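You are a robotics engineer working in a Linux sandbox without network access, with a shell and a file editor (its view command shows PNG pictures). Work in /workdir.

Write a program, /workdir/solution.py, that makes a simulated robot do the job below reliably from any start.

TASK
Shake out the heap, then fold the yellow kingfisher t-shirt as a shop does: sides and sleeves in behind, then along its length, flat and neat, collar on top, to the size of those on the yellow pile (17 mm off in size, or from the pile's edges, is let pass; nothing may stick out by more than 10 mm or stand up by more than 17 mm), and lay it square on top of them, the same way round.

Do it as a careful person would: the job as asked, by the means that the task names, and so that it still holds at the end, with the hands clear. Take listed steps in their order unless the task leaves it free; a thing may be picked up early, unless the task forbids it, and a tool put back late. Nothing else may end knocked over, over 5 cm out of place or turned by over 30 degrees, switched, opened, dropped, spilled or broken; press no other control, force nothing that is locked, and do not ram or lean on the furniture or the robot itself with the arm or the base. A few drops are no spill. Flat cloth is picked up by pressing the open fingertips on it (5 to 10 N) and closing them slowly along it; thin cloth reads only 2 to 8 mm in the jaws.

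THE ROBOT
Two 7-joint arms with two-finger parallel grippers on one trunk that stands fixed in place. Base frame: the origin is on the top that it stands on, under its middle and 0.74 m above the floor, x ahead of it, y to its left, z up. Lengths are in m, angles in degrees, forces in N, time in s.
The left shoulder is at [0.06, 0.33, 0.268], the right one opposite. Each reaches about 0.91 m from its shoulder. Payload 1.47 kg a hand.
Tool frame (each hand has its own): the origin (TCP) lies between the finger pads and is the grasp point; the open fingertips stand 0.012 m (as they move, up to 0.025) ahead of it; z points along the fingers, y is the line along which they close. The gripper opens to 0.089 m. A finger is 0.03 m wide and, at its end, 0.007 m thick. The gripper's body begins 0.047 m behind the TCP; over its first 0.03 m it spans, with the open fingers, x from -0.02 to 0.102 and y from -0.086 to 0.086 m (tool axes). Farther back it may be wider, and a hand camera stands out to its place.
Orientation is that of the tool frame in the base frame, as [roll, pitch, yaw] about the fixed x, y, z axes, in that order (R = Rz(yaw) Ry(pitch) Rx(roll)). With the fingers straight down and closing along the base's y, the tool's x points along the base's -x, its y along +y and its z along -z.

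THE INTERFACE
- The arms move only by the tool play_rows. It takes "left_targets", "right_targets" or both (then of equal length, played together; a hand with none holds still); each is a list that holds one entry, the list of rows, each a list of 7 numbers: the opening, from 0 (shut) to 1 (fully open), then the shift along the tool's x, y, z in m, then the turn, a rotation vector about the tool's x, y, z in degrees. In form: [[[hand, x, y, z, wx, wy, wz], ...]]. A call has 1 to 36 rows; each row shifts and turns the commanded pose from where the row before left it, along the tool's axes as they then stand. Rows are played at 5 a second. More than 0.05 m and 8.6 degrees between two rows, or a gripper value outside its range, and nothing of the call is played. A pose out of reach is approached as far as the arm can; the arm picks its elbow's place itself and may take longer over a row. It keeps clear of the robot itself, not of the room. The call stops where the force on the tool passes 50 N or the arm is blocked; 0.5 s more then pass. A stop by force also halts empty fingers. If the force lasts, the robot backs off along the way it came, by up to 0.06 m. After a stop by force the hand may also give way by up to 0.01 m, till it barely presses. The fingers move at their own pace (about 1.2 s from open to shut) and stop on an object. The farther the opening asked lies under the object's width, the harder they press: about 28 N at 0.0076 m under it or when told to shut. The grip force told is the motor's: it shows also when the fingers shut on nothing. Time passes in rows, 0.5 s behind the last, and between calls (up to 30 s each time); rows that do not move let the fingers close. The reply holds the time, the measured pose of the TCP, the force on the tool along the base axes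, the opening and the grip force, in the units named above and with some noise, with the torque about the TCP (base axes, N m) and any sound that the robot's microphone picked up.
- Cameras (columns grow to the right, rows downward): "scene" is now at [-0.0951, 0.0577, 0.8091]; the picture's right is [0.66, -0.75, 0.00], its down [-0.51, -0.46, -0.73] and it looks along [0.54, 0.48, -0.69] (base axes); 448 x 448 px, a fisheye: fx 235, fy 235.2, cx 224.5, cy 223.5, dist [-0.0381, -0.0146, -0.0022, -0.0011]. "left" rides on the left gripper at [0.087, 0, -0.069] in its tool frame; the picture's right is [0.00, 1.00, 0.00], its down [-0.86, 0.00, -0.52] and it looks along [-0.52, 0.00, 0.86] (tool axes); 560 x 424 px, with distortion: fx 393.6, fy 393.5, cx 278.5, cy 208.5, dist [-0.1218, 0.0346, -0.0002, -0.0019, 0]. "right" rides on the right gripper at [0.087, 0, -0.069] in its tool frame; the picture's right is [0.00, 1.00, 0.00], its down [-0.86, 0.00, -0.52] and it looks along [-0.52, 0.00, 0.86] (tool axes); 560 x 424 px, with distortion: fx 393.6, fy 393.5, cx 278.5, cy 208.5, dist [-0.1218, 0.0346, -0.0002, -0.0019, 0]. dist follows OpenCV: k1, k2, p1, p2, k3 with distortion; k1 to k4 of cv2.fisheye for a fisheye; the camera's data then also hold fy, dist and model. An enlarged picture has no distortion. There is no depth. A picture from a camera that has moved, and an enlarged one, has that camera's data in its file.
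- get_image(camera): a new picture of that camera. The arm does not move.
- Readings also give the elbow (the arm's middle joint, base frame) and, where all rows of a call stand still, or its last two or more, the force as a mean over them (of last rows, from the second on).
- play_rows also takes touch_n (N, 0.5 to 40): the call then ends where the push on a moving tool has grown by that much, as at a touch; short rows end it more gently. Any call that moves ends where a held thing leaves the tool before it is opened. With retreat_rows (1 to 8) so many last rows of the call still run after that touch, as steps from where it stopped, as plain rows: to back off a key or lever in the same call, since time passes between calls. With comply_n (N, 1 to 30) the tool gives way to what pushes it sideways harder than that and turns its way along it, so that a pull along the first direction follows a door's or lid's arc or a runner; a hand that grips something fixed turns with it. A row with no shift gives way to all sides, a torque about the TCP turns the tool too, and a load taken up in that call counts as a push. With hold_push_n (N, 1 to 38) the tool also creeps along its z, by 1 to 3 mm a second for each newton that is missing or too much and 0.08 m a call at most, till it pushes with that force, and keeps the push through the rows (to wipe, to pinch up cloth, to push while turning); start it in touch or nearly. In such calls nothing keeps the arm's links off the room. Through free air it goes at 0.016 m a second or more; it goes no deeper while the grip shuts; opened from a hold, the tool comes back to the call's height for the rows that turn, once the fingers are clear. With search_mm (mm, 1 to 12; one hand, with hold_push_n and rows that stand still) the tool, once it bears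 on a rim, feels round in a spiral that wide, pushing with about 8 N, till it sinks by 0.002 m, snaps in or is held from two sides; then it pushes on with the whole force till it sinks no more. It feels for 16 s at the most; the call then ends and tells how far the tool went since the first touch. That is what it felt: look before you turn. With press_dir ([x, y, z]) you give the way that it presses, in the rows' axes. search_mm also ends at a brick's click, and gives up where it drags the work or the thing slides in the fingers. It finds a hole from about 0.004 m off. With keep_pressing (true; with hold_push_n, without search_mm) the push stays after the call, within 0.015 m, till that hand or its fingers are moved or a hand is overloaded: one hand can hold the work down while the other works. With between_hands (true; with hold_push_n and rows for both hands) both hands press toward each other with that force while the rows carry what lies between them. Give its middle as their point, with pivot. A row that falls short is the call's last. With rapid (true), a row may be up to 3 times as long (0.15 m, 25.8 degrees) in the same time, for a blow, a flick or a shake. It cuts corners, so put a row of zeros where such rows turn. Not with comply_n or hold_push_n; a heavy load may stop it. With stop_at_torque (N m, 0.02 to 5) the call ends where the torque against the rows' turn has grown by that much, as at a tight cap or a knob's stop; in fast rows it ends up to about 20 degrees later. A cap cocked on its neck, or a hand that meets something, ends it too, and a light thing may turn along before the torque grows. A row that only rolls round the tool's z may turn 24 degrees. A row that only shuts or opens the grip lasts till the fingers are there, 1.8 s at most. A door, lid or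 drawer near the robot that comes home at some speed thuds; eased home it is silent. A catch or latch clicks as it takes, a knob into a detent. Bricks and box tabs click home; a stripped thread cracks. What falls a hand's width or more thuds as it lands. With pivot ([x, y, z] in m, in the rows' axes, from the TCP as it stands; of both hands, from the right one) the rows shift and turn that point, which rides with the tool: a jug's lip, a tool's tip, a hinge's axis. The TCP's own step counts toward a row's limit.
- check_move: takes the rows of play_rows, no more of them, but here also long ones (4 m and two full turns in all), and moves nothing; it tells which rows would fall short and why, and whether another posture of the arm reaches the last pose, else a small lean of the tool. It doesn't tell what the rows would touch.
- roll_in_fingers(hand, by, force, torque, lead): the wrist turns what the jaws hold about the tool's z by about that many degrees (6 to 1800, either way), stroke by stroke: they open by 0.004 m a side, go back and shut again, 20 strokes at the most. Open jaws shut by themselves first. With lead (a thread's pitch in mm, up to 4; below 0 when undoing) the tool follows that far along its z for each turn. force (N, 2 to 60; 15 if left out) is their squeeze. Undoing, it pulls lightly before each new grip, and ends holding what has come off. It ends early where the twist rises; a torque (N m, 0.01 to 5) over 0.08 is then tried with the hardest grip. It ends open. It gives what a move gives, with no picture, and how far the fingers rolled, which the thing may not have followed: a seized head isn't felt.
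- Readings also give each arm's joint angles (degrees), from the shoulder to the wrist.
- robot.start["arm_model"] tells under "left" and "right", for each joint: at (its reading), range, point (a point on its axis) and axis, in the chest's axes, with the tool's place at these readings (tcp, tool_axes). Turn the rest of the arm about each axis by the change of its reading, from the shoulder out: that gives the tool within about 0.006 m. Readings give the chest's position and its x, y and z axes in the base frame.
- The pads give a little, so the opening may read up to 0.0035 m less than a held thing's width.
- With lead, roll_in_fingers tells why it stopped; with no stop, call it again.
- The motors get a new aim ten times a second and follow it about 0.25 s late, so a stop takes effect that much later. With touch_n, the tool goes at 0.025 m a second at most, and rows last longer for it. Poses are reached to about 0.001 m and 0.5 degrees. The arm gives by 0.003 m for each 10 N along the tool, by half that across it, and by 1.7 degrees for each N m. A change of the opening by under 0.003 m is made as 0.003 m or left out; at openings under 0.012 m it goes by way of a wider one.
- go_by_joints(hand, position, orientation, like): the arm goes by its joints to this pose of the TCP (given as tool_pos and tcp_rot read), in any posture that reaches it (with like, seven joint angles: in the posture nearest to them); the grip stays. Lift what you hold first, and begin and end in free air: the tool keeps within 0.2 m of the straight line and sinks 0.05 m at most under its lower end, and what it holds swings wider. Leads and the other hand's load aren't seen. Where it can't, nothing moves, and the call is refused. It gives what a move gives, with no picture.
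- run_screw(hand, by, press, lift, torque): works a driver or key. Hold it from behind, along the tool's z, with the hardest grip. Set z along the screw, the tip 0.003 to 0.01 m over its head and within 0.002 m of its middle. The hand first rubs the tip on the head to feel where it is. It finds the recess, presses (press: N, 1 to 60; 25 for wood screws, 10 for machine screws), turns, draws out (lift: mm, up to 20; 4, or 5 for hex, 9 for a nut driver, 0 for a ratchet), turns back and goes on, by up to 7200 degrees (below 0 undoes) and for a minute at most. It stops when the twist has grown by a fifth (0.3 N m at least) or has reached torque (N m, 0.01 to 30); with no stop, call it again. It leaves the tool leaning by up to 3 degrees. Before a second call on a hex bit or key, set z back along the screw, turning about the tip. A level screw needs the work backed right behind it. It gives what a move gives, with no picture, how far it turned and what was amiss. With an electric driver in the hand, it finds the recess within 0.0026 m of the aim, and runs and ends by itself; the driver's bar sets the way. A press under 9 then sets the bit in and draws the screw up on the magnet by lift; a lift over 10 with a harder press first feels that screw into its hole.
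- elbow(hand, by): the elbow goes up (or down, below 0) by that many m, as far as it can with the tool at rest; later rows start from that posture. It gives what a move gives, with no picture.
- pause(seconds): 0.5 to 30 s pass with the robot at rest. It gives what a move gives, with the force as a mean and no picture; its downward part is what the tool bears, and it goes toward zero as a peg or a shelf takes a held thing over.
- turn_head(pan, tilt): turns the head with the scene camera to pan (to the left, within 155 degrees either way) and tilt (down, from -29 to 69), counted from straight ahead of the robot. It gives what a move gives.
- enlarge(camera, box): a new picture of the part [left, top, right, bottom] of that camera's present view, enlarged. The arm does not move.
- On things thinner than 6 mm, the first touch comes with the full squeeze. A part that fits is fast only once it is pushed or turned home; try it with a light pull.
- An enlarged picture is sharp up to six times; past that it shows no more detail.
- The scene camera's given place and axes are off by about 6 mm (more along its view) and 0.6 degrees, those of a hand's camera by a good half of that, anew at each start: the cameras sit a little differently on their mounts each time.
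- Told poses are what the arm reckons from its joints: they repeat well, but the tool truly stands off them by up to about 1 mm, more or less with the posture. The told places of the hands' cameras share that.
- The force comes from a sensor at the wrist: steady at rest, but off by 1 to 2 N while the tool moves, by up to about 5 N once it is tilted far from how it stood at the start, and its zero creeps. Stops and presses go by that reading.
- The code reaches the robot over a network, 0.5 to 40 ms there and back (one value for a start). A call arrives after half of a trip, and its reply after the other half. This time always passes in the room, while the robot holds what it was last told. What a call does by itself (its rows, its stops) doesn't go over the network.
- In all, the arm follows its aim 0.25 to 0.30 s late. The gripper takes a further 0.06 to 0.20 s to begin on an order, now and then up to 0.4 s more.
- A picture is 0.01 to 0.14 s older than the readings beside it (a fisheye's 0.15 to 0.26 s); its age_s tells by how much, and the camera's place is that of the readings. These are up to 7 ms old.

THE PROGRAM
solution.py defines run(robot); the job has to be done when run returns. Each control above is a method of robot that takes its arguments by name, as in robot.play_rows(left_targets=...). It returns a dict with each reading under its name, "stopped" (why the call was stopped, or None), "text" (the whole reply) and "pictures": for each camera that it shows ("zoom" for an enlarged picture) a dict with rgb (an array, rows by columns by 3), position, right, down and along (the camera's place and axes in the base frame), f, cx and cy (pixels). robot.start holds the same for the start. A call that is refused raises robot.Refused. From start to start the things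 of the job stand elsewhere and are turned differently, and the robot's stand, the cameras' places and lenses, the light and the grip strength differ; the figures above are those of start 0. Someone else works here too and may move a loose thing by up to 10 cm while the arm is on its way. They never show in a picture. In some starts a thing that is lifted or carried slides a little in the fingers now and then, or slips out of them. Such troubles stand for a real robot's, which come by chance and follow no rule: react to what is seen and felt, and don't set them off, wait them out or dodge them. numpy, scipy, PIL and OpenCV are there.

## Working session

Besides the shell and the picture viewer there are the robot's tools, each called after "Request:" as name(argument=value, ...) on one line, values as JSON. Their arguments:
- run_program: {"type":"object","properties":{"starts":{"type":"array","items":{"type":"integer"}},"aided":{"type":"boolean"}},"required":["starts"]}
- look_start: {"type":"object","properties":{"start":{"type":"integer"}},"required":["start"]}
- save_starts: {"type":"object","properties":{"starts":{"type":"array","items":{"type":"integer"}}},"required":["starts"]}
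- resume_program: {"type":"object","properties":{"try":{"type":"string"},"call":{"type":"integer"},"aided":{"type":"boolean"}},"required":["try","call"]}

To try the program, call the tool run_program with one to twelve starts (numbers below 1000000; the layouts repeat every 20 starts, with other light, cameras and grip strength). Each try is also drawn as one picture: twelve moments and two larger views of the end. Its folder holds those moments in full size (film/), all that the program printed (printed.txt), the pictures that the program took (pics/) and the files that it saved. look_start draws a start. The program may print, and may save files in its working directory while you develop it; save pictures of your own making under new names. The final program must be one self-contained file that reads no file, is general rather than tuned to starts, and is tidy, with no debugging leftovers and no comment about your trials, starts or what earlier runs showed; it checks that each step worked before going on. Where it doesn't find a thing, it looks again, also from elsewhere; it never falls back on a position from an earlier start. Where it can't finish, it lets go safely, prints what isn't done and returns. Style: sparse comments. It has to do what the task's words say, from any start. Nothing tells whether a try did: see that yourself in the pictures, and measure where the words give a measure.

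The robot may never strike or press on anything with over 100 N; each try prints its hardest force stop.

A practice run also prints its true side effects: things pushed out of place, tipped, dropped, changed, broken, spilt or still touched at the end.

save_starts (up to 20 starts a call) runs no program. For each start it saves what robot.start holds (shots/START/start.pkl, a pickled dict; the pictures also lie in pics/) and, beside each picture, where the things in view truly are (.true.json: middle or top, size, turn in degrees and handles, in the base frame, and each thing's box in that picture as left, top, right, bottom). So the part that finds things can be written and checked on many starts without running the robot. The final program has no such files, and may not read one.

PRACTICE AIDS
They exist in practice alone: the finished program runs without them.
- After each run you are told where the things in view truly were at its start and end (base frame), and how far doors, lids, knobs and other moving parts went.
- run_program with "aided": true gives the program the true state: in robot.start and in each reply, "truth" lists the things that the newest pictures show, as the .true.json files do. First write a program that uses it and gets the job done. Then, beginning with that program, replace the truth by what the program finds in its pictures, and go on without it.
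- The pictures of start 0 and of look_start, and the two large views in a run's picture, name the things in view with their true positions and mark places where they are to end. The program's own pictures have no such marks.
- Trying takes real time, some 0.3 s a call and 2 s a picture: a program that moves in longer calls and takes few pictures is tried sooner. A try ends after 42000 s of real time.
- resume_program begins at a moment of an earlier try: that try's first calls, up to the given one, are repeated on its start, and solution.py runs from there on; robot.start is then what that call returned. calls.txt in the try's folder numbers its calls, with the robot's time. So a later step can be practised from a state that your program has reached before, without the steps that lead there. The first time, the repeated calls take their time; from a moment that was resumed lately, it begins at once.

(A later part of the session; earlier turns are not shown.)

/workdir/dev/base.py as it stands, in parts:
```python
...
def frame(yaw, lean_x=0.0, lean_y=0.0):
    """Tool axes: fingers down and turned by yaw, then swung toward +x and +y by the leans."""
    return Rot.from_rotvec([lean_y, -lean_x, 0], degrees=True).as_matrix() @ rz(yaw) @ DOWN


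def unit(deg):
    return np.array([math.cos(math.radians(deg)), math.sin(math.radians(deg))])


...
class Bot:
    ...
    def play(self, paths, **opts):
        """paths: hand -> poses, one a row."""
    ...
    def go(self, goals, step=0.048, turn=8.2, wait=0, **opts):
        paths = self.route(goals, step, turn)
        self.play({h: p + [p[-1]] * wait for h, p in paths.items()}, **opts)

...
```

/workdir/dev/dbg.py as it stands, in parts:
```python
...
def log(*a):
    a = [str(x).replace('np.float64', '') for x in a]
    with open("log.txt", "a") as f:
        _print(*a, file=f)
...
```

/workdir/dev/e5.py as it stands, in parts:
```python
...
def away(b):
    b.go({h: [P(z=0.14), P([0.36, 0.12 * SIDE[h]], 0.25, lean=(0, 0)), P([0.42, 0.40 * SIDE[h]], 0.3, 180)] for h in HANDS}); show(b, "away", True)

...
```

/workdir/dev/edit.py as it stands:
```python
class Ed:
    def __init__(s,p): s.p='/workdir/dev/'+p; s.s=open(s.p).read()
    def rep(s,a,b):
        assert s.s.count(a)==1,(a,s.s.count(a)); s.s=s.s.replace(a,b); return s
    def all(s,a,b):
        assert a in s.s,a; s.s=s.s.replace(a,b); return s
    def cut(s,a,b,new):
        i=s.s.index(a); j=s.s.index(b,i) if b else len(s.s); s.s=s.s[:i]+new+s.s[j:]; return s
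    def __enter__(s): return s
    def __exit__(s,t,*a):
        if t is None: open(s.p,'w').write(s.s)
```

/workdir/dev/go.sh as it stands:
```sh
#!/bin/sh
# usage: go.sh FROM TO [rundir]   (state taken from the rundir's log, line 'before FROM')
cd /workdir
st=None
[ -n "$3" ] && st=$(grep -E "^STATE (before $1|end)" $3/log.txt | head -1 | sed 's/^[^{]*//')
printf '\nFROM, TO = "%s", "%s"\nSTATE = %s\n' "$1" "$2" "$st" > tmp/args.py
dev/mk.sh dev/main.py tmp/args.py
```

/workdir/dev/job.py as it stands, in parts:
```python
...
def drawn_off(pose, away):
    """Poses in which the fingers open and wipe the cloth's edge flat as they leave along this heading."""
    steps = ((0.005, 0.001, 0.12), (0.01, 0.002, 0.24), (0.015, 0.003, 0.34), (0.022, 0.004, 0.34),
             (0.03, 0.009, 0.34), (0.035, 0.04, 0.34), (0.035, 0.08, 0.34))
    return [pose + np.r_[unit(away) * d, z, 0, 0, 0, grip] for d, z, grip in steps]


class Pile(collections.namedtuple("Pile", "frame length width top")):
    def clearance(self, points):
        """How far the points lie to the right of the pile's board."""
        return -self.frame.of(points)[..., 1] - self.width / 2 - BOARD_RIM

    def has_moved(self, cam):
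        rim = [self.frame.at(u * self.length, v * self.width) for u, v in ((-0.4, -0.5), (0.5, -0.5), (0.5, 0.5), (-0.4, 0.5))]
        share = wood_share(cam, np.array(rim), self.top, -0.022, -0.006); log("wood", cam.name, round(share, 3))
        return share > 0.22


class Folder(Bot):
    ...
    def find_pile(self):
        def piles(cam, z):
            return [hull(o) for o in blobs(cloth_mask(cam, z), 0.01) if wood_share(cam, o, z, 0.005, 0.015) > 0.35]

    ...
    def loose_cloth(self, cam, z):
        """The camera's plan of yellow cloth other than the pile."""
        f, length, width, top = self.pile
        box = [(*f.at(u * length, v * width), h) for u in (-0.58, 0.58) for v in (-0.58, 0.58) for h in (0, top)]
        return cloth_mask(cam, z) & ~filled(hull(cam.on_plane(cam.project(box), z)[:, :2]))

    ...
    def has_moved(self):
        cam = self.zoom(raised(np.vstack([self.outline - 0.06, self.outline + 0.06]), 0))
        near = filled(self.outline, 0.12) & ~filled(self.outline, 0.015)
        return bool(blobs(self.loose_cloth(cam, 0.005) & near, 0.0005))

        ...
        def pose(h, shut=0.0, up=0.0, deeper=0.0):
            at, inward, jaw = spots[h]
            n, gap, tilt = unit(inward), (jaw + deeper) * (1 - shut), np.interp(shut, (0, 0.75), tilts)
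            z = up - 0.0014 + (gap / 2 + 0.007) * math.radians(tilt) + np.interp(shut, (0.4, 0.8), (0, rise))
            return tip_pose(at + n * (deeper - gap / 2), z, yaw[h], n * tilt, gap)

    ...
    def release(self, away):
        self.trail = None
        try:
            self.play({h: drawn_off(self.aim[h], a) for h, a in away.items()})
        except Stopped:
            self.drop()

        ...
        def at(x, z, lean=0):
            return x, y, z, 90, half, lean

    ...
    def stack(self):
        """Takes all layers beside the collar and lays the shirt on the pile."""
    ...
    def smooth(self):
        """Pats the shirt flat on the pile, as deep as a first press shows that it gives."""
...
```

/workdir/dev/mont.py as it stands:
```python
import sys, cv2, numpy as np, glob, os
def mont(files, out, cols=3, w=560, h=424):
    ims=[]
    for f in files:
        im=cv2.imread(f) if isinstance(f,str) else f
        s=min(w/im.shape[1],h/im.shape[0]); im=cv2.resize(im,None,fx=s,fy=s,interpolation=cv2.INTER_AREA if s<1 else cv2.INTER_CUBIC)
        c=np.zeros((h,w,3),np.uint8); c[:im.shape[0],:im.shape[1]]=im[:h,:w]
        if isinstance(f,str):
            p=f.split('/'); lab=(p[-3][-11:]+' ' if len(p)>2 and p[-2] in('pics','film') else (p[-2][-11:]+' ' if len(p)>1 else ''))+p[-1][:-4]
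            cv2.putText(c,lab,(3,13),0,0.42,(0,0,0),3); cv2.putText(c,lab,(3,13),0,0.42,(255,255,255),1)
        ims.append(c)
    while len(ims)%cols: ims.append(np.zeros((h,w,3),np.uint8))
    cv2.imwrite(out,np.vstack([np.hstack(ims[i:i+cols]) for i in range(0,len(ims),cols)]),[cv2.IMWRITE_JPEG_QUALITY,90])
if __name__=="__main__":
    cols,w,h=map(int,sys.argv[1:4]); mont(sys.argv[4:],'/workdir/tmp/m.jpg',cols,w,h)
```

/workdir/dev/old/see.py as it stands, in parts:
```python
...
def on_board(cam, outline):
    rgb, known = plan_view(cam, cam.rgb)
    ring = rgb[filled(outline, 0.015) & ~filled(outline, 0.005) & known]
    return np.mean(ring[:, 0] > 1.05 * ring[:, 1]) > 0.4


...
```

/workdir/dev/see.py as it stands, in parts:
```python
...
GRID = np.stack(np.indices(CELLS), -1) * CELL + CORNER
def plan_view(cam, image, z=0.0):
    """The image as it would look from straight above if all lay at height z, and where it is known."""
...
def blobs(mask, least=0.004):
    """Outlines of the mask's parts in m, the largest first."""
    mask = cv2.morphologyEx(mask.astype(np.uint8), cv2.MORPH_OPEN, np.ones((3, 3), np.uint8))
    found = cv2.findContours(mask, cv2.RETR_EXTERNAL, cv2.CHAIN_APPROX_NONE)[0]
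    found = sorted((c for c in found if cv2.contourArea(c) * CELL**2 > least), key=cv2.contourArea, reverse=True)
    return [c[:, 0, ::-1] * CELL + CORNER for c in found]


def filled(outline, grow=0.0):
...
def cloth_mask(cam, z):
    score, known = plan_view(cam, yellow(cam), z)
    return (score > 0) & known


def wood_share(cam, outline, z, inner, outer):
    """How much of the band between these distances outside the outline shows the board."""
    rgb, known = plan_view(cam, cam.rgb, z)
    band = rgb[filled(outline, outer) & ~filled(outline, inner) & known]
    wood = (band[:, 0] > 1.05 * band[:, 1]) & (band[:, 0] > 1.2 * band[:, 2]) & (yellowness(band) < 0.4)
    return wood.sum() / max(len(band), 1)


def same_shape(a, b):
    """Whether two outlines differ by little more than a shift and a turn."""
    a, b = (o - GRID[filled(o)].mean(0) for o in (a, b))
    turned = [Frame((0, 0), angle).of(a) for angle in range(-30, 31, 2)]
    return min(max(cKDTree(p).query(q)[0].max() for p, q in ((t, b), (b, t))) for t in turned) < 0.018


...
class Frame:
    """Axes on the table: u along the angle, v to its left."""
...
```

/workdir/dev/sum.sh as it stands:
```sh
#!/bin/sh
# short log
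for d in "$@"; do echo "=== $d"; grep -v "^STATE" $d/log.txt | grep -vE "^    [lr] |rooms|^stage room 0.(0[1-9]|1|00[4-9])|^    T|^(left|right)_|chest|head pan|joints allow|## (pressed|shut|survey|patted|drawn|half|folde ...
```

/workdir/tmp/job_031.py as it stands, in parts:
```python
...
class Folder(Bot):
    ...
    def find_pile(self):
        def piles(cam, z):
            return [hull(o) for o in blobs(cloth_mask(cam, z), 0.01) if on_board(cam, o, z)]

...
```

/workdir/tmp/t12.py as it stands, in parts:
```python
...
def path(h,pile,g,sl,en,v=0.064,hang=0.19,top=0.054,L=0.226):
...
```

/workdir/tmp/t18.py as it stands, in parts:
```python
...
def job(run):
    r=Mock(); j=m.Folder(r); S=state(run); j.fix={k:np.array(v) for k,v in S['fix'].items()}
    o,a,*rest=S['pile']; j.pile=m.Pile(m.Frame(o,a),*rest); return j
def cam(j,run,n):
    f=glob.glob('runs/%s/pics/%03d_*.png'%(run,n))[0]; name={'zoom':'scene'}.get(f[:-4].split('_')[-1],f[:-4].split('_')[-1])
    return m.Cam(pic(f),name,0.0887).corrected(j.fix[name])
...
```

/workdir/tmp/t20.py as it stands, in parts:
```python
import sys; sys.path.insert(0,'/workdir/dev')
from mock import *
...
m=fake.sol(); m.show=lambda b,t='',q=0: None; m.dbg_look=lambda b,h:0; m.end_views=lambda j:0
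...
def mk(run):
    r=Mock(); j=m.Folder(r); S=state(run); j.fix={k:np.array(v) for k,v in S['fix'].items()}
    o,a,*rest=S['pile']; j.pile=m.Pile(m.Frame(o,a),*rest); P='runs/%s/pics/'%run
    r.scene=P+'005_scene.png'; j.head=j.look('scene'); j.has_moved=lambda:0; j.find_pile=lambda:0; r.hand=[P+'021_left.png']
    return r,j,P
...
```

```bash
cd /workdir && cat > tmp/ed.py <<'E'
import sys; sys.path.insert(0,'/workdir/dev')
from edit import Ed
with Ed('job.py') as e:
    e.cut('    steps = ((0.005, 0.001, 0.12)', '\n\nclass Pile', '''    steps = ((0.005, 0.001, 0.12), (0.01, 0.002, 0.24), (0.015, 0.003, 0.34), (0.022, 0.004, 0.34),
             (0.03, 0.009, 0.34), (0.035, 0.04, 0.34), (0.035, 0.08, 0.34))
    upright = -max(pose[4], 0)
    return [pose + np.r_[unit(away) * d, z, 0, upright * np.interp(z, (0.009, 0.08), (0, 1)), 0, grip] for d, z, grip in steps]
''')
    e.rep("self.play({h: drawn_off(self.aim[h], a) for h, a in away.items()})","self.go({h: drawn_off(self.aim[h], a) for h, a in away.items()})")
E
python3 tmp/ed.py && dev/go.sh spread views runs/031_start2 && python3 tmp/t20.py 2>&1 | cut -c1-200 | grep -E "==|!|ELBOW|UPSET|Error|before crease"; cat > tmp/t14.py <<'E'
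import sys; sys.path.insert(0,'/workdir/tmp')
from t20 import *
r,j,P=mk('031_start2')
r.scene=P+'216_zoom.png'; j.look_down=lambda *a:0
for g in (None,m.Frame((0.335,0.02),-5),m.Frame((0.335,-0.05),-8)):
  if g: m.folded_shirt=lambda o:(g,0.225,0.19)
  for o,a in (((0.34,0.417),14),((0.334,0.39),-9),((0.365,0.43),12)):
    print('==',o,a)
    j.pile=j.pile._replace(frame=m.Frame(o,a)); r.hand=[P+'242_left.png']; j.stack(); j.smooth()
E
python3 tmp/t14.py 2>&1 | cut -c1-150 | grep -vE "rooms|^wood|stage room 0.(0[1-9]|1)"
cat > tmp/t21.py <<'E'
import sys; sys.path.insert(0,'/workdir/tmp')
from t18 import *
for run,ns in (('031_start4',(26,63,105,136,152)),('031_start2',(26,85,215)),('031_start7',(25,104)),('030_start1',(26,)),('031_start6',(25,75))):
    j=job(run)
    for n in ns:
        try: c=cam(j,run,n)
        except IndexError: continue
        print(run,n,end=' '); j.pile.has_moved(c)
    p=j.pile; print('  moved 3cm:',end=' '); p._replace(frame=m.Frame(p.frame.origin+(0,.03),p.frame.angle)).has_moved(c)
for run,n in (('031_start4',21),('031_start2',21),('031_start7',21),('031_start6',21),('030_start1',298)):
    j=job(run); c=cam(j,run,n); print([round(m.wood_share(c,o,0.05,0.005,0.015),2) for o in m.blobs(m.cloth_mask(c,0.05),0.01)])
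j=job('031_start7'); O=lambda n:m.blobs(j.loose_cloth(cam(j,'031_start7',n),0.005))[0]
print(m.same_shape(O(105),O(114)),m.same_shape(O(105),O(134)),m.same_shape(O(134),O(154)))
E
python3 tmp/t21.py
```

```text
===== 0 0
before crease [0.25014243 0.01995984] -2.657311379502737 0.44715908799312787
UPSET the shirt lies out of the arms' reach
===== -0.015 -6
before crease [ 0.25245159 -0.01089839] -8.657330522056716 0.44715910324969177
== (0.34, 0.417) 14
package [0.3312 0.0165] 4.5 0.1857 0.2246
LAYERS?
== (0.334, 0.39) -9
package [0.3312 0.0165] 4.5 0.1857 0.2246
stage room 0.001 {'left': ([53.0, -37.0, 0.0, 163.0, 0.0, 54.0, 129.0], np.float64(180.0)), 'right': ([52.0, -32.0, 0.0, 160.0, -0.0, 52.0, -60.0], np
LAYERS?
== (0.365, 0.43) 12
package [0.3312 0.0165] 4.5 0.1857 0.2246
LAYERS?
== (0.34, 0.417) 14
package [0.335 0.02 ] -5 0.19 0.225
stage room 0.005 {'left': ([46.0, -39.0, 0.0, 164.0, 0.0, 55.0, 113.0], np.float64(180.0)), 'right': ([57.0, -30.0, 0.0, 158.0, -0.0, 52.0, 134.0], np
LAYERS?
== (0.334, 0.39) -9
package [0.335 0.02 ] -5 0.19 0.225
stage room 0.000 {'left': ([71.0, -42.0, -25.0, 163.0, -20.0, 58.0, 129.0], np.float64(180.0)), 'right': ([57.0, -30.0, 0.0, 158.0, -0.0, 52.0, -46.0]
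LAYERS?
== (0.365, 0.43) 12
package [0.335 0.02 ] -5 0.19 0.225
LAYERS?
== (0.34, 0.417) 14
package [ 0.335 -0.05 ] -8 0.19 0.225
stage room 0.005 {'left': ([54.0, -25.0, 0.0, 155.0, 0.0, 50.0, 118.0], np.float64(180.0)), 'right': ([28.0, -41.0, 25.0, 162.0, 19.0, 57.0, 117.0], n
LAYERS?
== (0.334, 0.39) -9
package [ 0.335 -0.05 ] -8 0.19 0.225
stage room 0.000 {'left': ([54.0, -25.0, 0.0, 155.0, 0.0, 50.0, 118.0], np.float64(180.0)), 'right': ([53.0, -37.0, 0.0, 163.0, -0.0, 54.0, -47.0], np
LAYERS?
== (0.365, 0.43) 12
package [ 0.335 -0.05 ] -8 0.19 0.225
stage room 0.005 {'left': ([79.0, -28.0, -25.0, 154.0, -14.0, 52.0, 129.0], np.float64(180.0)), 'right': ([28.0, -41.0, 25.0, 162.0, 19.0, 57.0, 117.0
LAYERS?
031_start4 26 wood scene 0.082
031_start4 63 wood scene 0.074
031_start4 105 wood scene 0.078
031_start4 136 wood scene 0.084
031_start4 152 wood scene 0.319
  moved 3cm: wood scene 0.092
031_start2 26 wood scene 0.033
031_start2 85 wood scene 0.034
031_start2 215 wood scene 0.033
  moved 3cm: wood scene 0.32
031_start7 25 wood scene 0.036
031_start7 104 wood scene 0.036
  moved 3cm: wood scene 0.293
030_start1 26 wood scene 0.0
  moved 3cm: wood scene 0.0
031_start6 25 wood scene 0.034
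031_start6 75 wood scene 0.035
  moved 3cm: wood scene 0.288
[np.float64(0.85)]
[np.float64(0.85)]
[np.float64(0.49)]
[np.float64(0.85)]
[np.float64(0.87)]
True False False
```

```bash
cd /workdir && cat > tmp/t21.py <<'E'
import sys; sys.path.insert(0,'/workdir/tmp')
from t18 import *
for run in ('031_start4','031_start2','031_start7','031_start6','030_start1','030_start0','030_start5','024_start3'):
    j=job(run); fs=sorted(glob.glob('runs/%s/pics/0[23]*.png'%run)); p=j.pile
    n=[int(f.split('/')[-1][:3]) for f in fs if 'left' in f][0]; ns=[int(f.split('/')[-1][:3]) for f in fs if 'scene' in f][0]
    c=cam(j,run,n); rgb,known=m.plan_view(c,c.rgb,0.05); out=[]
    for o in m.blobs(m.cloth_mask(c,0.05),0.005):
        band=rgb[m.filled(o,0.015)&~m.filled(o,0.005)&known]; out.append(np.percentile(band[:,0]/band[:,1],[10,30,50,90]).round(2))
    t=rgb[known&(m.GRID[...,0]<0.5)&(m.GRID[...,1]>0.58)]; print(run,out,'table',np.percentile(t[:,0]/t[:,1],[10,50,90]).round(2) if len(t) else None,end=' | ')
    for c in (cam(j,run,ns),c):
      rgb,known=m.plan_view(c,c.rgb,p.top); y=m.cloth_mask(c,p.top); bare=~y&(np.ptp(rgb,axis=2)>0.15*rgb.max(2))&(rgb.max(2)>45)
      for d in ((0,0),(0,.02),(0.03,0),(0,-0.08)):
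        f=m.Frame(p.frame.origin+d,p.frame.angle)
        rim=np.array([f.at(u*p.length,v*p.width) for u,v in ((-0.4,-0.5),(0.5,-0.5),(0.5,0.5),(-0.4,0.5))])
        b=m.filled(rim,-0.006)&~m.filled(rim,-0.022)&known; print('%.2f'%bare[b].mean(),end=' ')
      print('/',end=' ')
    print()
E
python3 tmp/t21.py
```

```text
031_start4 [array([0.88, 1.16, 1.18, 1.22])] table [0.83 0.87 0.9 ] | 0.06 0.17 0.29 0.59 / 0.03 0.28 0.30 0.33 / 
031_start2 [array([0.9 , 1.14, 1.19, 1.3 ])] table [0.85 0.88 0.91] | 0.03 0.13 0.28 0.54 / 0.03 0.29 0.31 0.30 / 
031_start7 [array([1.  , 1.02, 1.05, 1.14])] table [0.84 0.86 0.89] | 0.03 0.16 0.29 0.56 / 0.03 0.28 0.30 0.30 / 
031_start6 [array([0.91, 1.18, 1.21, 1.26])] table [0.84 0.87 0.91] | 0.03 0.15 0.27 0.56 / 0.03 0.29 0.30 0.31 / 
030_start1 [array([0.86, 1.13, 1.15, 1.22])] table [0.83 0.85 0.87] | 0.07 0.17 0.30 0.60 / 0.04 0.29 0.31 0.46 / 
030_start0 [array([0.84, 1.12, 1.17, 1.26])] table [0.84 0.88 0.91] | 0.03 0.16 0.29 0.59 / 0.03 0.29 0.30 0.29 / 
030_start5 [array([0.88, 1.11, 1.14, 1.18])] table [0.89 0.9  0.93] | 0.10 0.20 0.30 0.64 / 0.04 0.29 0.31 0.46 / 
024_start3 [array([0.89, 1.1 , 1.12, 1.16])] table [0.85 0.87 0.9 ] | 0.05 0.19 0.30 0.55 / 0.04 0.31 0.34 0.39 / 
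```

```bash
cd /workdir && cat > tmp/ed.py <<'E'
import sys; sys.path.insert(0,'/workdir/dev')
from edit import Ed
with Ed('see.py') as e:
    e.cut('def wood_share(', 'def same_shape', '''def on_board(cam, outline, z):
    rgb, known = plan_view(cam, cam.rgb, z)
    ring = rgb[filled(outline, 0.015) & ~filled(outline, 0.005) & known]
    return len(ring) > 0 and np.mean(ring[:, 0] > 0.97 * ring[:, 1]) > 0.5


def bare_share(cam, region, z):
    """How much of the region shows a colour other than the shirts'."""
    rgb, known = plan_view(cam, cam.rgb, z)
    bare = ~cloth_mask(cam, z) & (np.ptp(rgb, axis=2) > 0.15 * rgb.max(2)) & (rgb.max(2) > 45)
    return (bare & region & known).sum() / max((region & known).sum(), 1)


''')
with Ed('job.py') as e:
    e.rep('if wood_share(cam, o, z, 0.005, 0.015) > 0.35]','if on_board(cam, o, z)]')
    e.cut('        rim = [self.frame.at(', '        return share > 0.22', '''        rim = np.array([self.frame.at(u * self.length, v * self.width) for u, v in ((-0.4, -0.5), (0.5, -0.5), (0.5, 0.5), (-0.4, 0.5))])
        share = bare_share(cam, filled(rim, -0.006) & ~filled(rim, -0.022), self.top); log("wood", cam.name, round(share, 3))
''')
E
python3 tmp/ed.py && sed -i 's/|misfit 0.3"/|misfit 0.3|^wood scene 0.[01]|^clearance 0.[1-9]|## felt"/' dev/sum.sh && dev/go.sh spread views && python3 -c "
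import sys; sys.path.insert(0,'tmp')
from t18 import *
for run in ('031_start4','031_start2','031_start7','031_start6','030_start1','030_start0','030_start5'):
    j=job(run); c=cam(j,run,21); print(run,[m.on_board(c,o,0.05) for o in m.blobs(m.cloth_mask(c,0.05),0.005)], [m.on_board(c,o,0.05) for c in [cam(j,run,int(f.split('/')[-1][:3])) for f in sorted(glob.glob('runs/%s/pics/01*left.png'%run))] for o in m.blobs(m.cloth_mask(c,0.05),0.01)])
"
```

```text
031_start4 [np.True_] [np.False_, np.True_, np.False_]
031_start2 [np.True_] [np.False_, np.True_, np.False_]
031_start7 [np.True_] [np.False_, np.True_, np.False_]
031_start6 [np.True_] [np.False_, np.True_, np.False_]
030_start1 [np.True_] [np.False_, np.False_, np.True_]
030_start0 [np.True_] [np.False_, np.True_, np.False_]
030_start5 [np.True_] [np.False_, np.False_, np.True_]
```

Request:
run_program(starts=[6,10,3,2], aided=true)

```text
start 6: the program ran to its end; ended at 390 s after 216 calls; force stops 0; side effects: none; picture: runs/032_start6/film.png
truly, at the start (base frame, m): yellow kingfisher t-shirt middle [0.281, 0.093, 0.032], its own corners (two of the hem, then the upper outer ends) [[0.285, 0.014, 0.001], [0.276, 0.086, 0.001], [0.379, 0.142, 0.001], [0.204, 0.038, 0.001]], the middle of its top edge [0.303, 0.177, 0.005], 21% lying open; folded yellow t-shirt middle [0.358, 0.394, 0.043], turned 86.0 degrees; folded yellow t-shirt middle [0.348, 0.394, 0.022], turned 84.0 degrees; shirt ware board middle [0.352, 0.389, 0.006], turned 85.0 degrees
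truly, at the end (base frame, m): yellow kingfisher t-shirt middle [0.376, 0.388, 0.064], its own corners (two of the hem, then the upper outer ends) [[0.282, 0.384, 0.062], [0.25, 0.452, 0.062], [0.422, 0.367, 0.061], [0.386, 0.407, 0.069]], the middle of its top edge [0.268, 0.417, 0.06], 30% lying open; folded yellow t-shirt middle [0.358, 0.394, 0.043], turned 86.0 degrees; folded yellow t-shirt middle [0.348, 0.394, 0.022], turned 84.0 degrees; shirt ware board middle [0.352, 0.389, 0.006], turned 85.0 degrees

start 10: the program ran to its end; ended at 209 s after 135 calls; force stops 0; side effects: none; picture: runs/032_start10/film.png
truly, at the start (base frame, m): yellow kingfisher t-shirt middle [0.299, 0.087, 0.032], its own corners (two of the hem, then the upper outer ends) [[0.295, 0.166, 0.001], [0.304, 0.094, 0.001], [0.201, 0.038, 0.001], [0.376, 0.142, 0.001]], the middle of its top edge [0.277, 0.003, 0.005], 20% lying open; folded yellow t-shirt middle [0.334, 0.391, 0.043], turned 84.0 degrees; folded yellow t-shirt middle [0.324, 0.394, 0.022], turned 82.0 degrees; shirt ware board middle [0.328, 0.387, 0.006], turned 83.0 degrees
truly, at the end (base frame, m): yellow kingfisher t-shirt middle [0.331, -0.028, 0.004], its own corners (two of the hem, then the upper outer ends) [[0.105, -0.179, 0.009], [0.123, 0.129, 0.009], [0.455, 0.202, 0.003], [0.412, -0.257, 0.005]], the middle of its top edge [0.531, -0.035, 0.002], 97% lying open

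start 3: the program ran to its end; ended at 349 s after 214 calls; force stops 0; side effects: none; picture: runs/032_start3/film.png
truly, at the start (base frame, m): yellow kingfisher t-shirt middle [0.281, 0.093, 0.032], its own corners (two of the hem, then the upper outer ends) [[0.285, 0.014, 0.001], [0.276, 0.086, 0.001], [0.379, 0.142, 0.001], [0.204, 0.038, 0.001]], the middle of its top edge [0.303, 0.177, 0.005], 21% lying open; folded yellow t-shirt middle [0.34, 0.417, 0.043], turned 104.0 degrees; folded yellow t-shirt middle [0.33, 0.405, 0.022], turned 102.0 degrees; shirt ware board middle [0.336, 0.411, 0.006], turned 103.0 degrees
truly, at the end (base frame, m): yellow kingfisher t-shirt middle [0.32, -0.042, 0.012], its own corners (two of the hem, then the upper outer ends) [[0.219, -0.07, 0.009], [0.209, -0.009, 0.016], [0.354, -0.081, 0.005], [0.31, -0.009, 0.016]], the middle of its top edge [0.219, -0.025, 0.024], 27% lying open; folded yellow t-shirt middle [0.34, 0.417, 0.043], turned 104.0 degrees; folded yellow t-shirt middle [0.33, 0.405, 0.022], turned 102.0 degrees; shirt ware board middle [0.336, 0.411, 0.006], turned 103.0 degrees

start 2: the program ran to its end; ended at 734 s after 432 calls; force stops 0; side effects: none; picture: runs/032_start2/film.png
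truly, at the start (base frame, m): yellow kingfisher t-shirt middle [0.281, 0.093, 0.032], its own corners (two of the hem, then the upper outer ends) [[0.285, 0.014, 0.001], [0.276, 0.086, 0.001], [0.379, 0.142, 0.001], [0.204, 0.038, 0.001]], the middle of its top edge [0.303, 0.177, 0.005], 21% lying open; folded yellow t-shirt middle [0.366, 0.402, 0.043], turned 95.0 degrees; folded yellow t-shirt middle [0.354, 0.394, 0.022], turned 93.0 degrees; shirt ware board middle [0.361, 0.397, 0.006], turned 94.0 degrees
truly, at the end (base frame, m): yellow kingfisher t-shirt middle [0.235, -0.077, 0.016], its own corners (two of the hem, then the upper outer ends) [[0.228, -0.216, 0.003], [0.384, 0.002, 0.002], [0.225, 0.136, 0.004], [0.221, -0.095, 0.029]], the middle of its top edge [0.143, -0.059, 0.002], 38% lying open; folded yellow t-shirt middle [0.366, 0.402, 0.043], turned 95.0 degrees; folded yellow t-shirt middle [0.354, 0.394, 0.022], turned 93.0 degrees; shirt ware board middle [0.361, 0.397, 0.006], turned 94.0 degrees
```

```bash
cd /workdir; dev/sum.sh runs/032_start6 runs/032_start10 runs/032_start3 runs/032_start2; tail -5 runs/032_start10/printed.txt runs/032_start3/printed.txt
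```

```text
=== runs/032_start6
pile [0.3583 0.3934] -4.5 [0.2208 0.181  0.044 ]
## stretched 0.255 t=62.8 
cuff print share 0.0
## cuffs laid t=70.6 
hem misfit 0.08
shy 0.025446107957168562
print share 0.01301498602997206
## hem laid t=98.1 
hem misfit 0.1
flat? [ 0.1096 -0.0114] -3.6 0.3203 [0.438  0.4391]
sleeves {'left': (0.08367039958785988), 'right': (0.07793145965255138)}
side -1 [ 0.1096 -0.0114] -3.7 0.3204 0.4392 line [ 0.1336 -0.1056] [ 0.4729 -0.1274]
   cuff [ 0.3334 -0.2387] hem [ 0.0236 -0.1427]
## still closing t=135.7 
## still closing t=136.9 
## still closing t=138.1 
side 1 [0.1101 0.0274] -5.8 0.249 0.4423 line [0.1465 0.0888] [0.484  0.0478]
clearance 0.02881507466190516
   cuff [0.3233 0.2203] hem [0.0152 0.1009]
strip [0.1095 0.0011] -6.9 0.1925 0.4443 [(0.02, (0.092), (-0.094)), (0.1, (0.0954), (-0.0961)), (0.2, (0.0981), (-0.0974)), (0.3, (0.0978), (-0.0968)), (0.35, (0.0968), (-0.0971)), (0.4, (0.0869), (-0.0947))]
## still closing t=218.6 
## still closing t=219.8 
## still closing t=220.9 
MISS ['right']
pile [0.3585 0.3928] -4.5 [0.2197 0.181  0.045 ]
package [ 0.3308 -0.0052] -4.8 0.2003 0.225
LAYERS?
wood left 0.013
wood right 0.086
REPORT pile [0.358, 0.394, 0.043] 86.0 corners [[107.0, -99.0], [101.0, 95.0], [-105.0, 88.0], [-90.0, -85.0]] neck [-93.  20.] own [[-74.0, -13.0], [-113.0, 49.0], [65.0, -24.0], [26.0, 15.0]] top 0.097 centre [17. -4.] 0.066
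REPORT pile [0.358, 0.394, 0.043] 86.0 corners [[112.0, -100.0], [105.0, 95.0], [-105.0, 87.0], [-94.0, -91.0]] neck [-91.  17.] own [[-75.0, -15.0], [-112.0, 50.0], [66.0, -22.0], [27.0, 15.0]] top 0.083 centre [18. -5.] 0.064
FAULTS ['the shirt does not lie on the pile']
=== runs/032_start10
pile [0.3331 0.3914] -6.0 [0.2197 0.1794 0.05  ]
## stretched 0.256 t=64.4 
cuff print share 0.02831675145185252
## cuffs laid t=72.1 
hem misfit 0.15
flat? [ 0.3542 -0.1258] 53.8 0.3444 [0.3504 0.2749]
hem misfit 0.15
shy 0.031215324051297497
print share 0.0
## hem laid t=102.0 
hem misfit 0.09
shy 0.031215324051297497
stage room -0.002 
print share 0.014130357379017081
## hem laid t=133.3 
hem misfit 0.16
flat? [ 0.0983 -0.0117] -2.9 0.3141 [0.447  0.4421]
sleeves {'left': (0.08153491609748992), 'right': (0.08161217090298489)}
side -1 [ 0.0982 -0.0118] -3.2 0.3153 0.447 line [ 0.1229 -0.1051] [ 0.4624 -0.1242]
   cuff [ 0.326  -0.2422] hem [ 0.0224 -0.1496]
STOPPED clock: 170.6
stops so far: 1
stopped in row 3 (left hand): the arm was blocked (arm near the other arm); the commanded pose is now the measured one
UPSET in right a move was stopped (stopped in row 3 (left hand): the arm was blocked (arm near the other arm); the commanded pose is now the measured one)
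## upset t=170.6 stop=stopped in row 3 (left hand): the arm was blocked (arm near the other arm); the commanded pose is now the measured one
side -1 [ 0.0977 -0.0119] -3.3 0.3158 0.4474 line [ 0.1224 -0.1052] [ 0.4618 -0.1246]
   cuff [ 0.3208 -0.2441] hem [ 0.0225 -0.1497]
STOPPED clock: 188.8
left hand out of reach, approached as far as the arm can: row 1 (row 1: the arm would meet the other arm; short by 0.026 m and 0.0 degrees)
stops so far: 2
stopped in row 1 (left hand): the arm was blocked (arm near the other arm); the commanded pose is now the measured one
STOPPED clock: 189.5
left hand out of reach, approached as far as the arm can: row 1 (row 1: the arm would meet the other arm; short by 0.024 m and 0.0 degrees)
stops so far: 3
stopped in row 1 (left hand): the arm was blocked (arm near the other arm); the commanded pose is now the measured one
UPSET in right a move was stopped (stopped in row 1 (left hand): the arm was blocked (arm near the other arm); the commanded pose is now the measured one)
## upset t=189.5 stop=stopped in row 1 (left hand): the arm was blocked (arm near the other arm); the commanded pose is now the measured one
side -1 [ 0.0978 -0.0117] -3.4 0.3158 0.4472 line [ 0.1224 -0.105 ] [ 0.4618 -0.1249]
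   cuff [ 0.3249 -0.2427] hem [ 0.0227 -0.1499]
STOPPED clock: 207.3
stops so far: 4
stopped in row 2 (left hand): the arm was blocked (arm near the other arm); the commanded pose is now the measured one
UPSET in right a move was stopped (stopped in row 2 (left hand): the arm was blocked (arm near the other arm); the commanded pose is now the measured one)
## upset t=207.3 stop=stopped in row 2 (left hand): the arm was blocked (arm near the other arm); the commanded pose is now the measured one
GAVE UP a move was stopped (stopped in row 2 (left hand): the arm was blocked (arm near the other arm); the commanded pose is now the measured one)
=== runs/032_start3
pile [0.34   0.4166] 14.2 [0.221 0.181 0.046]
## stretched 0.255 t=64.2 
cuff print share 0.0
## cuffs laid t=71.8 
hem misfit 0.06
shy 0.0
## still closing t=91.1 
## still closing t=92.2 
## still closing t=93.3 
print share 0.011396942433185935
## hem laid t=102.6 
hem misfit 0.17
flat? [ 0.1038 -0.0017] -1.4 0.3105 [0.4422 0.4386]
sleeves {'left': (0.08570445064396037), 'right': (0.08043898473817676)}
side -1 [ 0.1038 -0.0018] -1.4 0.3109 0.4422 line [ 0.1315 -0.095 ] [ 0.4714 -0.1033]
   cuff [ 0.3201 -0.2354] hem [ 0.0248 -0.1474]
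side 1 [0.105  0.0291] -2.4 0.2533 0.4432 line [0.1376 0.0888] [0.4771 0.0703]
clearance 0.06319308600807091
   cuff [0.3312 0.216 ] hem [0.0198 0.1053]
strip [0.1061 0.0009] -3.5 0.1935 0.441 [(0.02, (0.0956), (-0.0934)), (0.1, (0.0978), (-0.0984)), (0.2, (0.096), (-0.0974)), (0.3, (0.0967), (-0.0957)), (0.35, (0.0951), (-0.0963)), (0.4, (0.0881), (-0.0941))]
## still closing t=220.8 
## still closing t=221.9 
## still closing t=223.1 
MISS ['right']
pile [0.3396 0.4163] 14.0 [0.2218 0.1812 0.045 ]
package [ 0.3301 -0.0192] 179.2 0.1968 0.2186
stage room -0.092 
UPSET in stack the shirt lies out of the arms' reach
## upset t=277.2 
MISS ['left', 'right']
MISS ['right']
UPSET in spread the fingers did not catch the cloth
## upset t=306.6 
MISS ['left']
STOPPED clock: 344.8
stopped in row 4 (left hand): the held thing left the tool; the commanded pose is now the measured one
UPSET in spread a move was stopped (stopped in row 4 (left hand): the held thing left the tool; the commanded pose is now the measured one)
## upset t=344.8 stop=stopped in row 4 (left hand): the held thing left the tool; the commanded pose is now the measured one
GAVE UP a move was stopped (stopped in row 4 (left hand): the held thing left the tool; the commanded pose is now the measured one)
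=== runs/032_start2
pile [0.3655 0.4002] 4.3 [0.2192 0.1806 0.046 ]
## stretched 0.255 t=64.6 
cuff print share 0.0
## cuffs laid t=72.8 
hem misfit 0.08
shy 0.009443914639082562
print share 0.013683431952662722
## hem laid t=102.1 
hem misfit 0.18
flat? [ 0.1003 -0.0083] -1.2 0.3218 [0.4406 0.4387]
sleeves {'left': (0.08466691827787765), 'right': (0.0737550933624381)}
side -1 [ 0.1001 -0.0086] -1.1 0.322 0.441 line [ 0.1283 -0.1015] [ 0.4682 -0.1081]
   cuff [ 0.3286 -0.237 ] hem [ 0.0264 -0.1446]
side 1 [0.0996 0.0231] -1.0 0.2566 0.4441 line [0.1306 0.0826] [0.4704 0.0712]
clearance 0.02977440489694807
   cuff [0.3328 0.2156] hem [0.0214 0.1095]
strip [ 0.1025 -0.0105] -1.6 0.1878 0.4428 [(0.02, (0.0925), (-0.0888)), (0.1, (0.093), (-0.0934)), (0.2, (0.0949), (-0.0943)), (0.3, (0.0937), (-0.0944)), (0.35, (0.0947), (-0.0945)), (0.4, (0.0889), (-0.0941))]
UPSET in up the cloth slipped out of the fingers
## upset t=225.1 
hem misfit 0.11
shy 0.009443914639082562
print share 0.0
## hem laid t=263.3 
hem misfit 0.25
flat? [ 0.181  -0.0004] -0.7 0.2857 [0.4087 0.4003]
hem misfit 0.25
shy 0.009443914639082562
print share 0.0
## hem laid t=295.4 
hem misfit 0.19
## stretched 0.249 t=327.3 
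cuff print share 0.04595850393338547
## cuffs laid t=335.1 
## stretched 0.233 t=366.8 
cuff print share 0.0
## cuffs laid t=374.5 
## stretched 0.239 t=408.6 
cuff print share 0.046993605373326586
## cuffs laid t=416.5 
## stretched 0.236 t=449.3 
cuff print share 0.0
## cuffs laid t=457.1 
## stretched 0.223 t=486.3 
cuff print share 0.034285318495601784
## cuffs laid t=494.1 
## stretched 0.245 t=526.1 
cuff print share 0.0
## cuffs laid t=534.0 
MISS ['left']
## stretched 0.252 t=574.5 
cuff print share 0.04126604407231909
## cuffs laid t=582.2 
## stretched 0.210 t=611.1 
cuff print share 0.0
## cuffs laid t=618.9 
## stretched 0.172 t=651.9 
cuff print share 0.015526521599116714
## cuffs laid t=660.6 
## stretched 0.186 t=693.6 
cuff print share 0.00434742604775268
## cuffs laid t=701.5 
UPSET in spread the shirt could not be spread out
## upset t=705.3 
MISS ['right']
STOPPED clock: 730.2
stopped in row 1 (right hand): the held thing left the tool; the commanded pose is now the measured one
UPSET in spread a move was stopped (stopped in row 1 (right hand): the held thing left the tool; the commanded pose is now the measured one)
## upset t=730.2 stop=stopped in row 1 (right hand): the held thing left the tool; the commanded pose is now the measured one
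GAVE UP a move was stopped (stopped in row 1 (right hand): the held thing left the tool; the commanded pose is now the measured one)tail: option used in invalid context -- 5
```

```bash
cd /workdir && cat > dev/ops.py <<'E'
import re,sys
for d in sys.argv[1:]:
    L=open(d+'/log.txt').read().split('\n'); out=[]
    for i,l in enumerate(L):
        if l.startswith('STATE before'): out.append('\n  ['+l.split()[2]+']')
        if l.startswith('UPSET'): out.append('UPSET')
        m=re.match(r'## (pressed|shut|still|stretched|hem laid|folded|drawn|collar folded|lifted|laid|upset)',l)
        if m:
            v=[re.search(r'F \[(.*?)\] op (\S+) (\S+)',L[i+k]).groups() for k in(1,2)]
            if m[1]=='pressed': out.append('| P%s/%s'%tuple(x[0].split(', ')[2] for x in v))
            else: out.append(m[1][:4]+' '+'/'.join('%.1f(%d)'%(float(x[1])*1000,float(x[2])) for x in v)+(' F%s/%s'%tuple(x[0].split(', ')[2] for x in v) if m[1]=='shut' else ''))
    print(d,' '.join(out)[:2600])
E
python3 dev/ops.py runs/032_start6 runs/032_start3 runs/032_start2; grep -B1 -A4 "stage room" runs/032_start10/log.txt | grep -A5 -B1 "75.0" | head -12 | cut -c1-220; grep -A18 "^STOPPED" runs/032_start10/log.txt | head -18 | grep -E "pos|rot|joint ang|elbow"; for s in 6 3 2; do ls runs/032_start$s/pics/*.png | xargs -n1 basename | sed 's/.png//; s/_scene/s/; s/_zoom/z/; s/_left/l/; s/_right/r/' | tr '\n' ' '; echo; done
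```

```text
runs/032_start6 
  [spread] | P7.9/0.8 shut 2.7(5)/2.0(20) F8.7/10.7 stre 3.2(7)/2.0(21) | P7.2/3.4 shut 2.5(8)/2.0(22) F7.9/7.7 hem  2.5(8)/2.0(22) 
  [sleeves] 
  [right] | P5.6/5.6 stil 5.3(2)/2.0(21) stil 5.3(2)/2.0(21) stil 5.3(2)/2.0(22) shut 5.3(2)/2.0(22) F7.4/9.8 fold 2.5(21)/1.5(21) 
  [left] | P4.3/3.2 shut 2.7(21)/2.5(9) F9.8/6.1 fold 2.7(21)/2.5(9) 
  [up] | P4.1/2.4 stil 4.0(7)/0.0(6) stil 4.0(7)/0.0(4) stil 4.0(7)/0.0(5) shut 4.0(7)/0.0(4) F7.2/6.8 | P7.3/3.4 shut 4.0(7)/1.5(4) F7.4/9.1 draw 2.7(5)/1.3(4) coll 2.7(5)/1.3(3) 
  [stack] | P3.7/1.9 shut 7.3(15)/5.3(13) F11.8/13.8 lift 6.5(13)/3.5(21) laid 6.0(13)/3.2(21) 
  [smooth]
runs/032_start3 
  [spread] | P3.1/3.9 shut 2.0(25)/2.0(26) F8.6/8.7 stre 2.0(26)/2.0(25) | P2.9/3.3 stil 6.1(2)/2.0(25) stil 6.1(3)/2.0(25) stil 6.1(2)/2.0(25) shut 6.1(2)/2.0(26) F7.3/7.3 hem  1.7(26)/2.0(25) 
  [sleeves] 
  [right] | P3.5/5.7 shut 2.4(24)/2.4(25) F7.4/9.6 fold 2.4(25)/2.4(26) 
  [left] | P3.7/5.7 shut 2.4(26)/1.7(25) F8.9/7.3 fold 2.4(25)/1.7(25) 
  [up] | P4.2/3.9 stil 3.7(6)/0.0(0) stil 3.7(5)/0.0(0) stil 3.7(6)/0.0(0) shut 3.7(5)/0.0(0) F7.8/8.5 | P7.8/2.9 shut 3.7(5)/3.1(6) F7.7/10.0 draw 2.7(4)/2.7(5) coll 3.1(4)/3.1(6) 
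  [stack] UPSET upse 29.9(0)/13.9(0) 
  [spread] | P8.5/13.8 shut 0.3(0)/0.0(0) F16.5/11.1 | P5.5/9.0 shut 2.7(4)/0.0(21) F23.7/11.5 | P23.6/10.0 shut 2.7(4)/0.0(21) F23.5/14.1 UPSET upse 2.7(4)/0.0(21) 
  [spread] | P12.4/8.3 shut 0.0(0)/2.0(26) F10.0/12.4 | P9.8/12.2 shut 0.0(0)/2.0(25) F11.6/12.4 | P6.8/12.4 shut 2.0(4)/2.0(25) F12.9/12.4 UPSET upse 0.3(0)/2.0(26)
runs/032_start2 
  [spread] | P3.0/1.8 shut 2.4(9)/2.4(11) F7.6/9.0 stre 2.4(9)/2.4(11) | P2.9/4.5 shut 2.7(13)/2.0(21) F7.2/6.9 hem  2.7(13)/2.0(20) 
  [sleeves] 
  [right] | P3.1/5.3 shut 2.4(20)/2.7(17) F7.2/8.9 fold 2.4(20)/2.7(18) 
  [left] | P4.0/3.5 shut 2.7(22)/2.4(27) F8.3/7.7 fold 2.7(22)/2.4(27) 
  [up] | P3.8/3.4 shut 2.7(23)/1.4(0) F7.3/8.0 UPSET upse 2.7(28)/0.0(22) 
  [spread] | P5.2/8.0 shut 2.4(18)/2.7(11) F6.2/20.6 hem  2.0(17)/2.4(10) | P3.5/3.5 shut 2.0(18)/2.0(16) F8.7/14.3 hem  2.0(19)/2.0(16) | P3.0/2.9 shut 3.1(12)/2.7(11) F10.7/6.2 stre 3.1(12)/2.7(11) | P3.1/5.0 shut 2.4(8)/2.7(10) F7.5/5.0 stre 2.4(9)/2.7(11) | P15.1/4.2 shut 2.7(12)/2.7(27) F9.0/6.3 stre 2.7(11)/2.4(28) | P3.4/5.2 shut 2.4(7)/2.4(21) F7.2/4.1 stre 2.4(7)/2.4(21) | P11.4/3.6 shut 3.1(8)/3.7(12) F9.1/8.2 stre 3.1(8)/3.1(11) | P5.4/2.6 shut 1.7(7)/2.7(9) F7.2/7.5 stre 1.4(6)/2.7(10) | P10.6/5.3 shut 0.0(23)/3.1(28) F10.5/5.9 | P7.5/6.0 shut 2.0(6)/3.1(27) F13.6/6.0 stre 2.0(5)/3.1(28) | P4.2/6.3 shut 2.7(11)/4.4(28) F8.9/7.7 stre 2.7(11)/4.1(28) | P10.9/15.3 shut 2.4(9)/2.4(10) F10.5/8.7 stre 2.4(9)/2.4(11) | P3.7/10.6 shut 2.4(9)/6.1(14) F10.3/9.7 stre 2.4(9)/4.4(27) UPSET upse 32.3(0)/32.3(0) 
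  [spread] | P7.0/11.0 shut 2.7(8)/0.3(2) F12.9/10.2 UPSET upse 2.7(8)/0.0(0)
   rooms [0.017 0.041 0.026]
stage room 0.017 {'left': ([0.0, 23.0, 75.0, 121.0, -27.0, 56.0, 87.0], (0.0)), 'right': ([11.0, -18.0, 0.0, 149.0, -0.0, 49.0, 44.0], (0.0))}
STOPPED clock: 170.6
left_tool_pos: [0.1122, -0.1778, 0.0567]
left_tcp_rot: [-176.9, 0.1, -3.3]
left_ft_force: [-0.1, -0.3, -0.2]
--
   rooms [0.017 0.039 0.027]
stage room 0.017 {'left': ([0.0, 23.0, 75.0, 121.0, -27.0, 56.0, 87.0], (0.0)), 'right': ([11.0, -19.0, 0.0, 150.0, -0.0, 49.0, 44.0], (0.0))}
## pressed t=188.0 real=1494 
    l [0.1119, -0.1781, 0.0582] [177.0, 0.0, 3.0] F [-0.2, -0.2, -0.3] op 0.0301 0.1 elb 0.2019 
    r [0.3938, -0.2668, 0.0542] [147.0, 2.0, 3.0] F [0.2, -0.2, 0.0] op 0.0301 0.0 elb 0.0859 
left_tool_pos: [0.1122, -0.1778, 0.0567]
left_tcp_rot: [-176.9, 0.1, -3.3]
left_joint angles: [34.9, 37.9, 54.6, 113.3, -39.3, 53.2, 107.5]
left_elbow: [0.2031, 0.178, 0.4812]
right_tool_pos: [0.3993, -0.2641, 0.0573]
right_tcp_rot: [-177.0, -0.1, -33.1]
right_joint angles: [11.1, -4.7, -0.7, 156.0, 4.5, 26.7, 39.5]
right_elbow: [0.088, -0.325, 0.564]
000l 000r 000s 005s 006z 007z 009r 012r 016l 018l 021l 023l 025s 026z 028l 035z 037l 038r 055z 063s 064z 069z 071l 072r 076z 084s 085z 094s 095z 100z 102r 103l 120s 121z 125z 128l 129r 142s 143z 147z 150l 151r 158r 162z 164l 165r 171s 172z 180l 182l 184s 185z 187l 192z 195l 196r 198l 199r 201z 203l 204r 205z 207l 208r 214l 216l 244l 247l 250l 252s 
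000l 000r 000s 005s 006z 007z 009r 012r 016l 018l 021l 023l 025s 026z 028l 035z 037l 038r 054z 062s 063z 068z 070l 071r 078z 086s 087z 096s 097z 102z 104r 105l 118s 119z 123z 126l 127r 139s 140z 144z 147l 148r 155r 159z 161l 162r 168s 169z 177l 179l 181s 182z 184l 186s 188s 189z 191l 196z 198l 199r 204l 205r 209r 212s 217s 218z 220l 225z 227l 228r 233l 237l 240s 
000l 000r 000s 005s 006z 007z 009r 012r 016l 019l 021l 024l 026s 027z 029l 036z 038l 039r 056z 064s 065z 070z 072l 073r 077z 085s 086z 095s 096z 101z 103r 104l 117s 118z 122z 125l 126r 138s 139z 143z 146l 147r 150s 157s 158z 159s 160z 164z 166l 167r 171z 178s 179z 183z 185l 186r 190z 197s 198z 200l 205z 207l 208r 217z 224s 225z 227l 232z 234l 235r 244z 250s 251z 253l 258z 260l 261r 270z 276s 277z 279l 284z 286l 287r 296z 302s 303z 305l 310z 312l 313r 320z 327s 328z 330l 335z 337l 338r 347z 354s 355z 357r 362z 364l 365r 369l 379z 385s 386z 388l 393z 395l 396r 402z 409s 410z 412r 417z 419l 420r 425z 432s 433z 435l 440z 442l 443r 449z 453s 457s 458z 460l 465z 467l 468r 471s 
```

```bash
cd /workdir && a=runs/032_start6/pics; b=runs/032_start3/pics; c=runs/032_start2/pics; python3 dev/mont.py 4 480 364 $a/150_left.png $a/151_right.png $a/158_right.png $a/162_zoom.png $b/147_left.png $b/148_right.png $b/155_right.png $b/184_left.png $c/146_left.png $c/147_right.png $c/139_zoom.png $c/158_zoom.png $a/187_left.png $a/201_zoom.png $a/244_left.png $a/247_left.png; grep -A3 "## patted\|## felt" runs/032_start6/log.txt | grep -E "##|T |    l" | tail -36 | sed -E 's/.*(top [0-9.]+)/\1/; s/.*F \[(.*)\] op.*/F \1/; s/ t=.*//' | tr '\n' ' '; grep ^over runs/032_start6/log.txt
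```

```text
## patted F 0.3, 0.2, -0.1 top 0.025 ## patted F -0.2, 0.4, -0.1 top 0.041 ## felt 0.069 F -0.6, 0.6, 0.5 top 0.099 ## felt 0.067 F -0.5, 0.9, 1.8 top 0.099 ## felt 0.065 F -1.0, 0.6, 3.5 top 0.099 ## felt 0.063 F -2.2, 0.5, 5.5 top 0.099 ## patted F -0.5, 0.5, -0.3 top 0.086 ## patted F -0.6, 0.6, -0.5 top 0.083 ## patted F -0.2, 0.5, -0.1 top 0.082 ## patted F -0.3, 0.2, -0.4 top 0.083 ## patted F -0.3, 0.4, -0.4 top 0.083 ## patted F -0.2, 0.7, -0.7 top 0.083 
```

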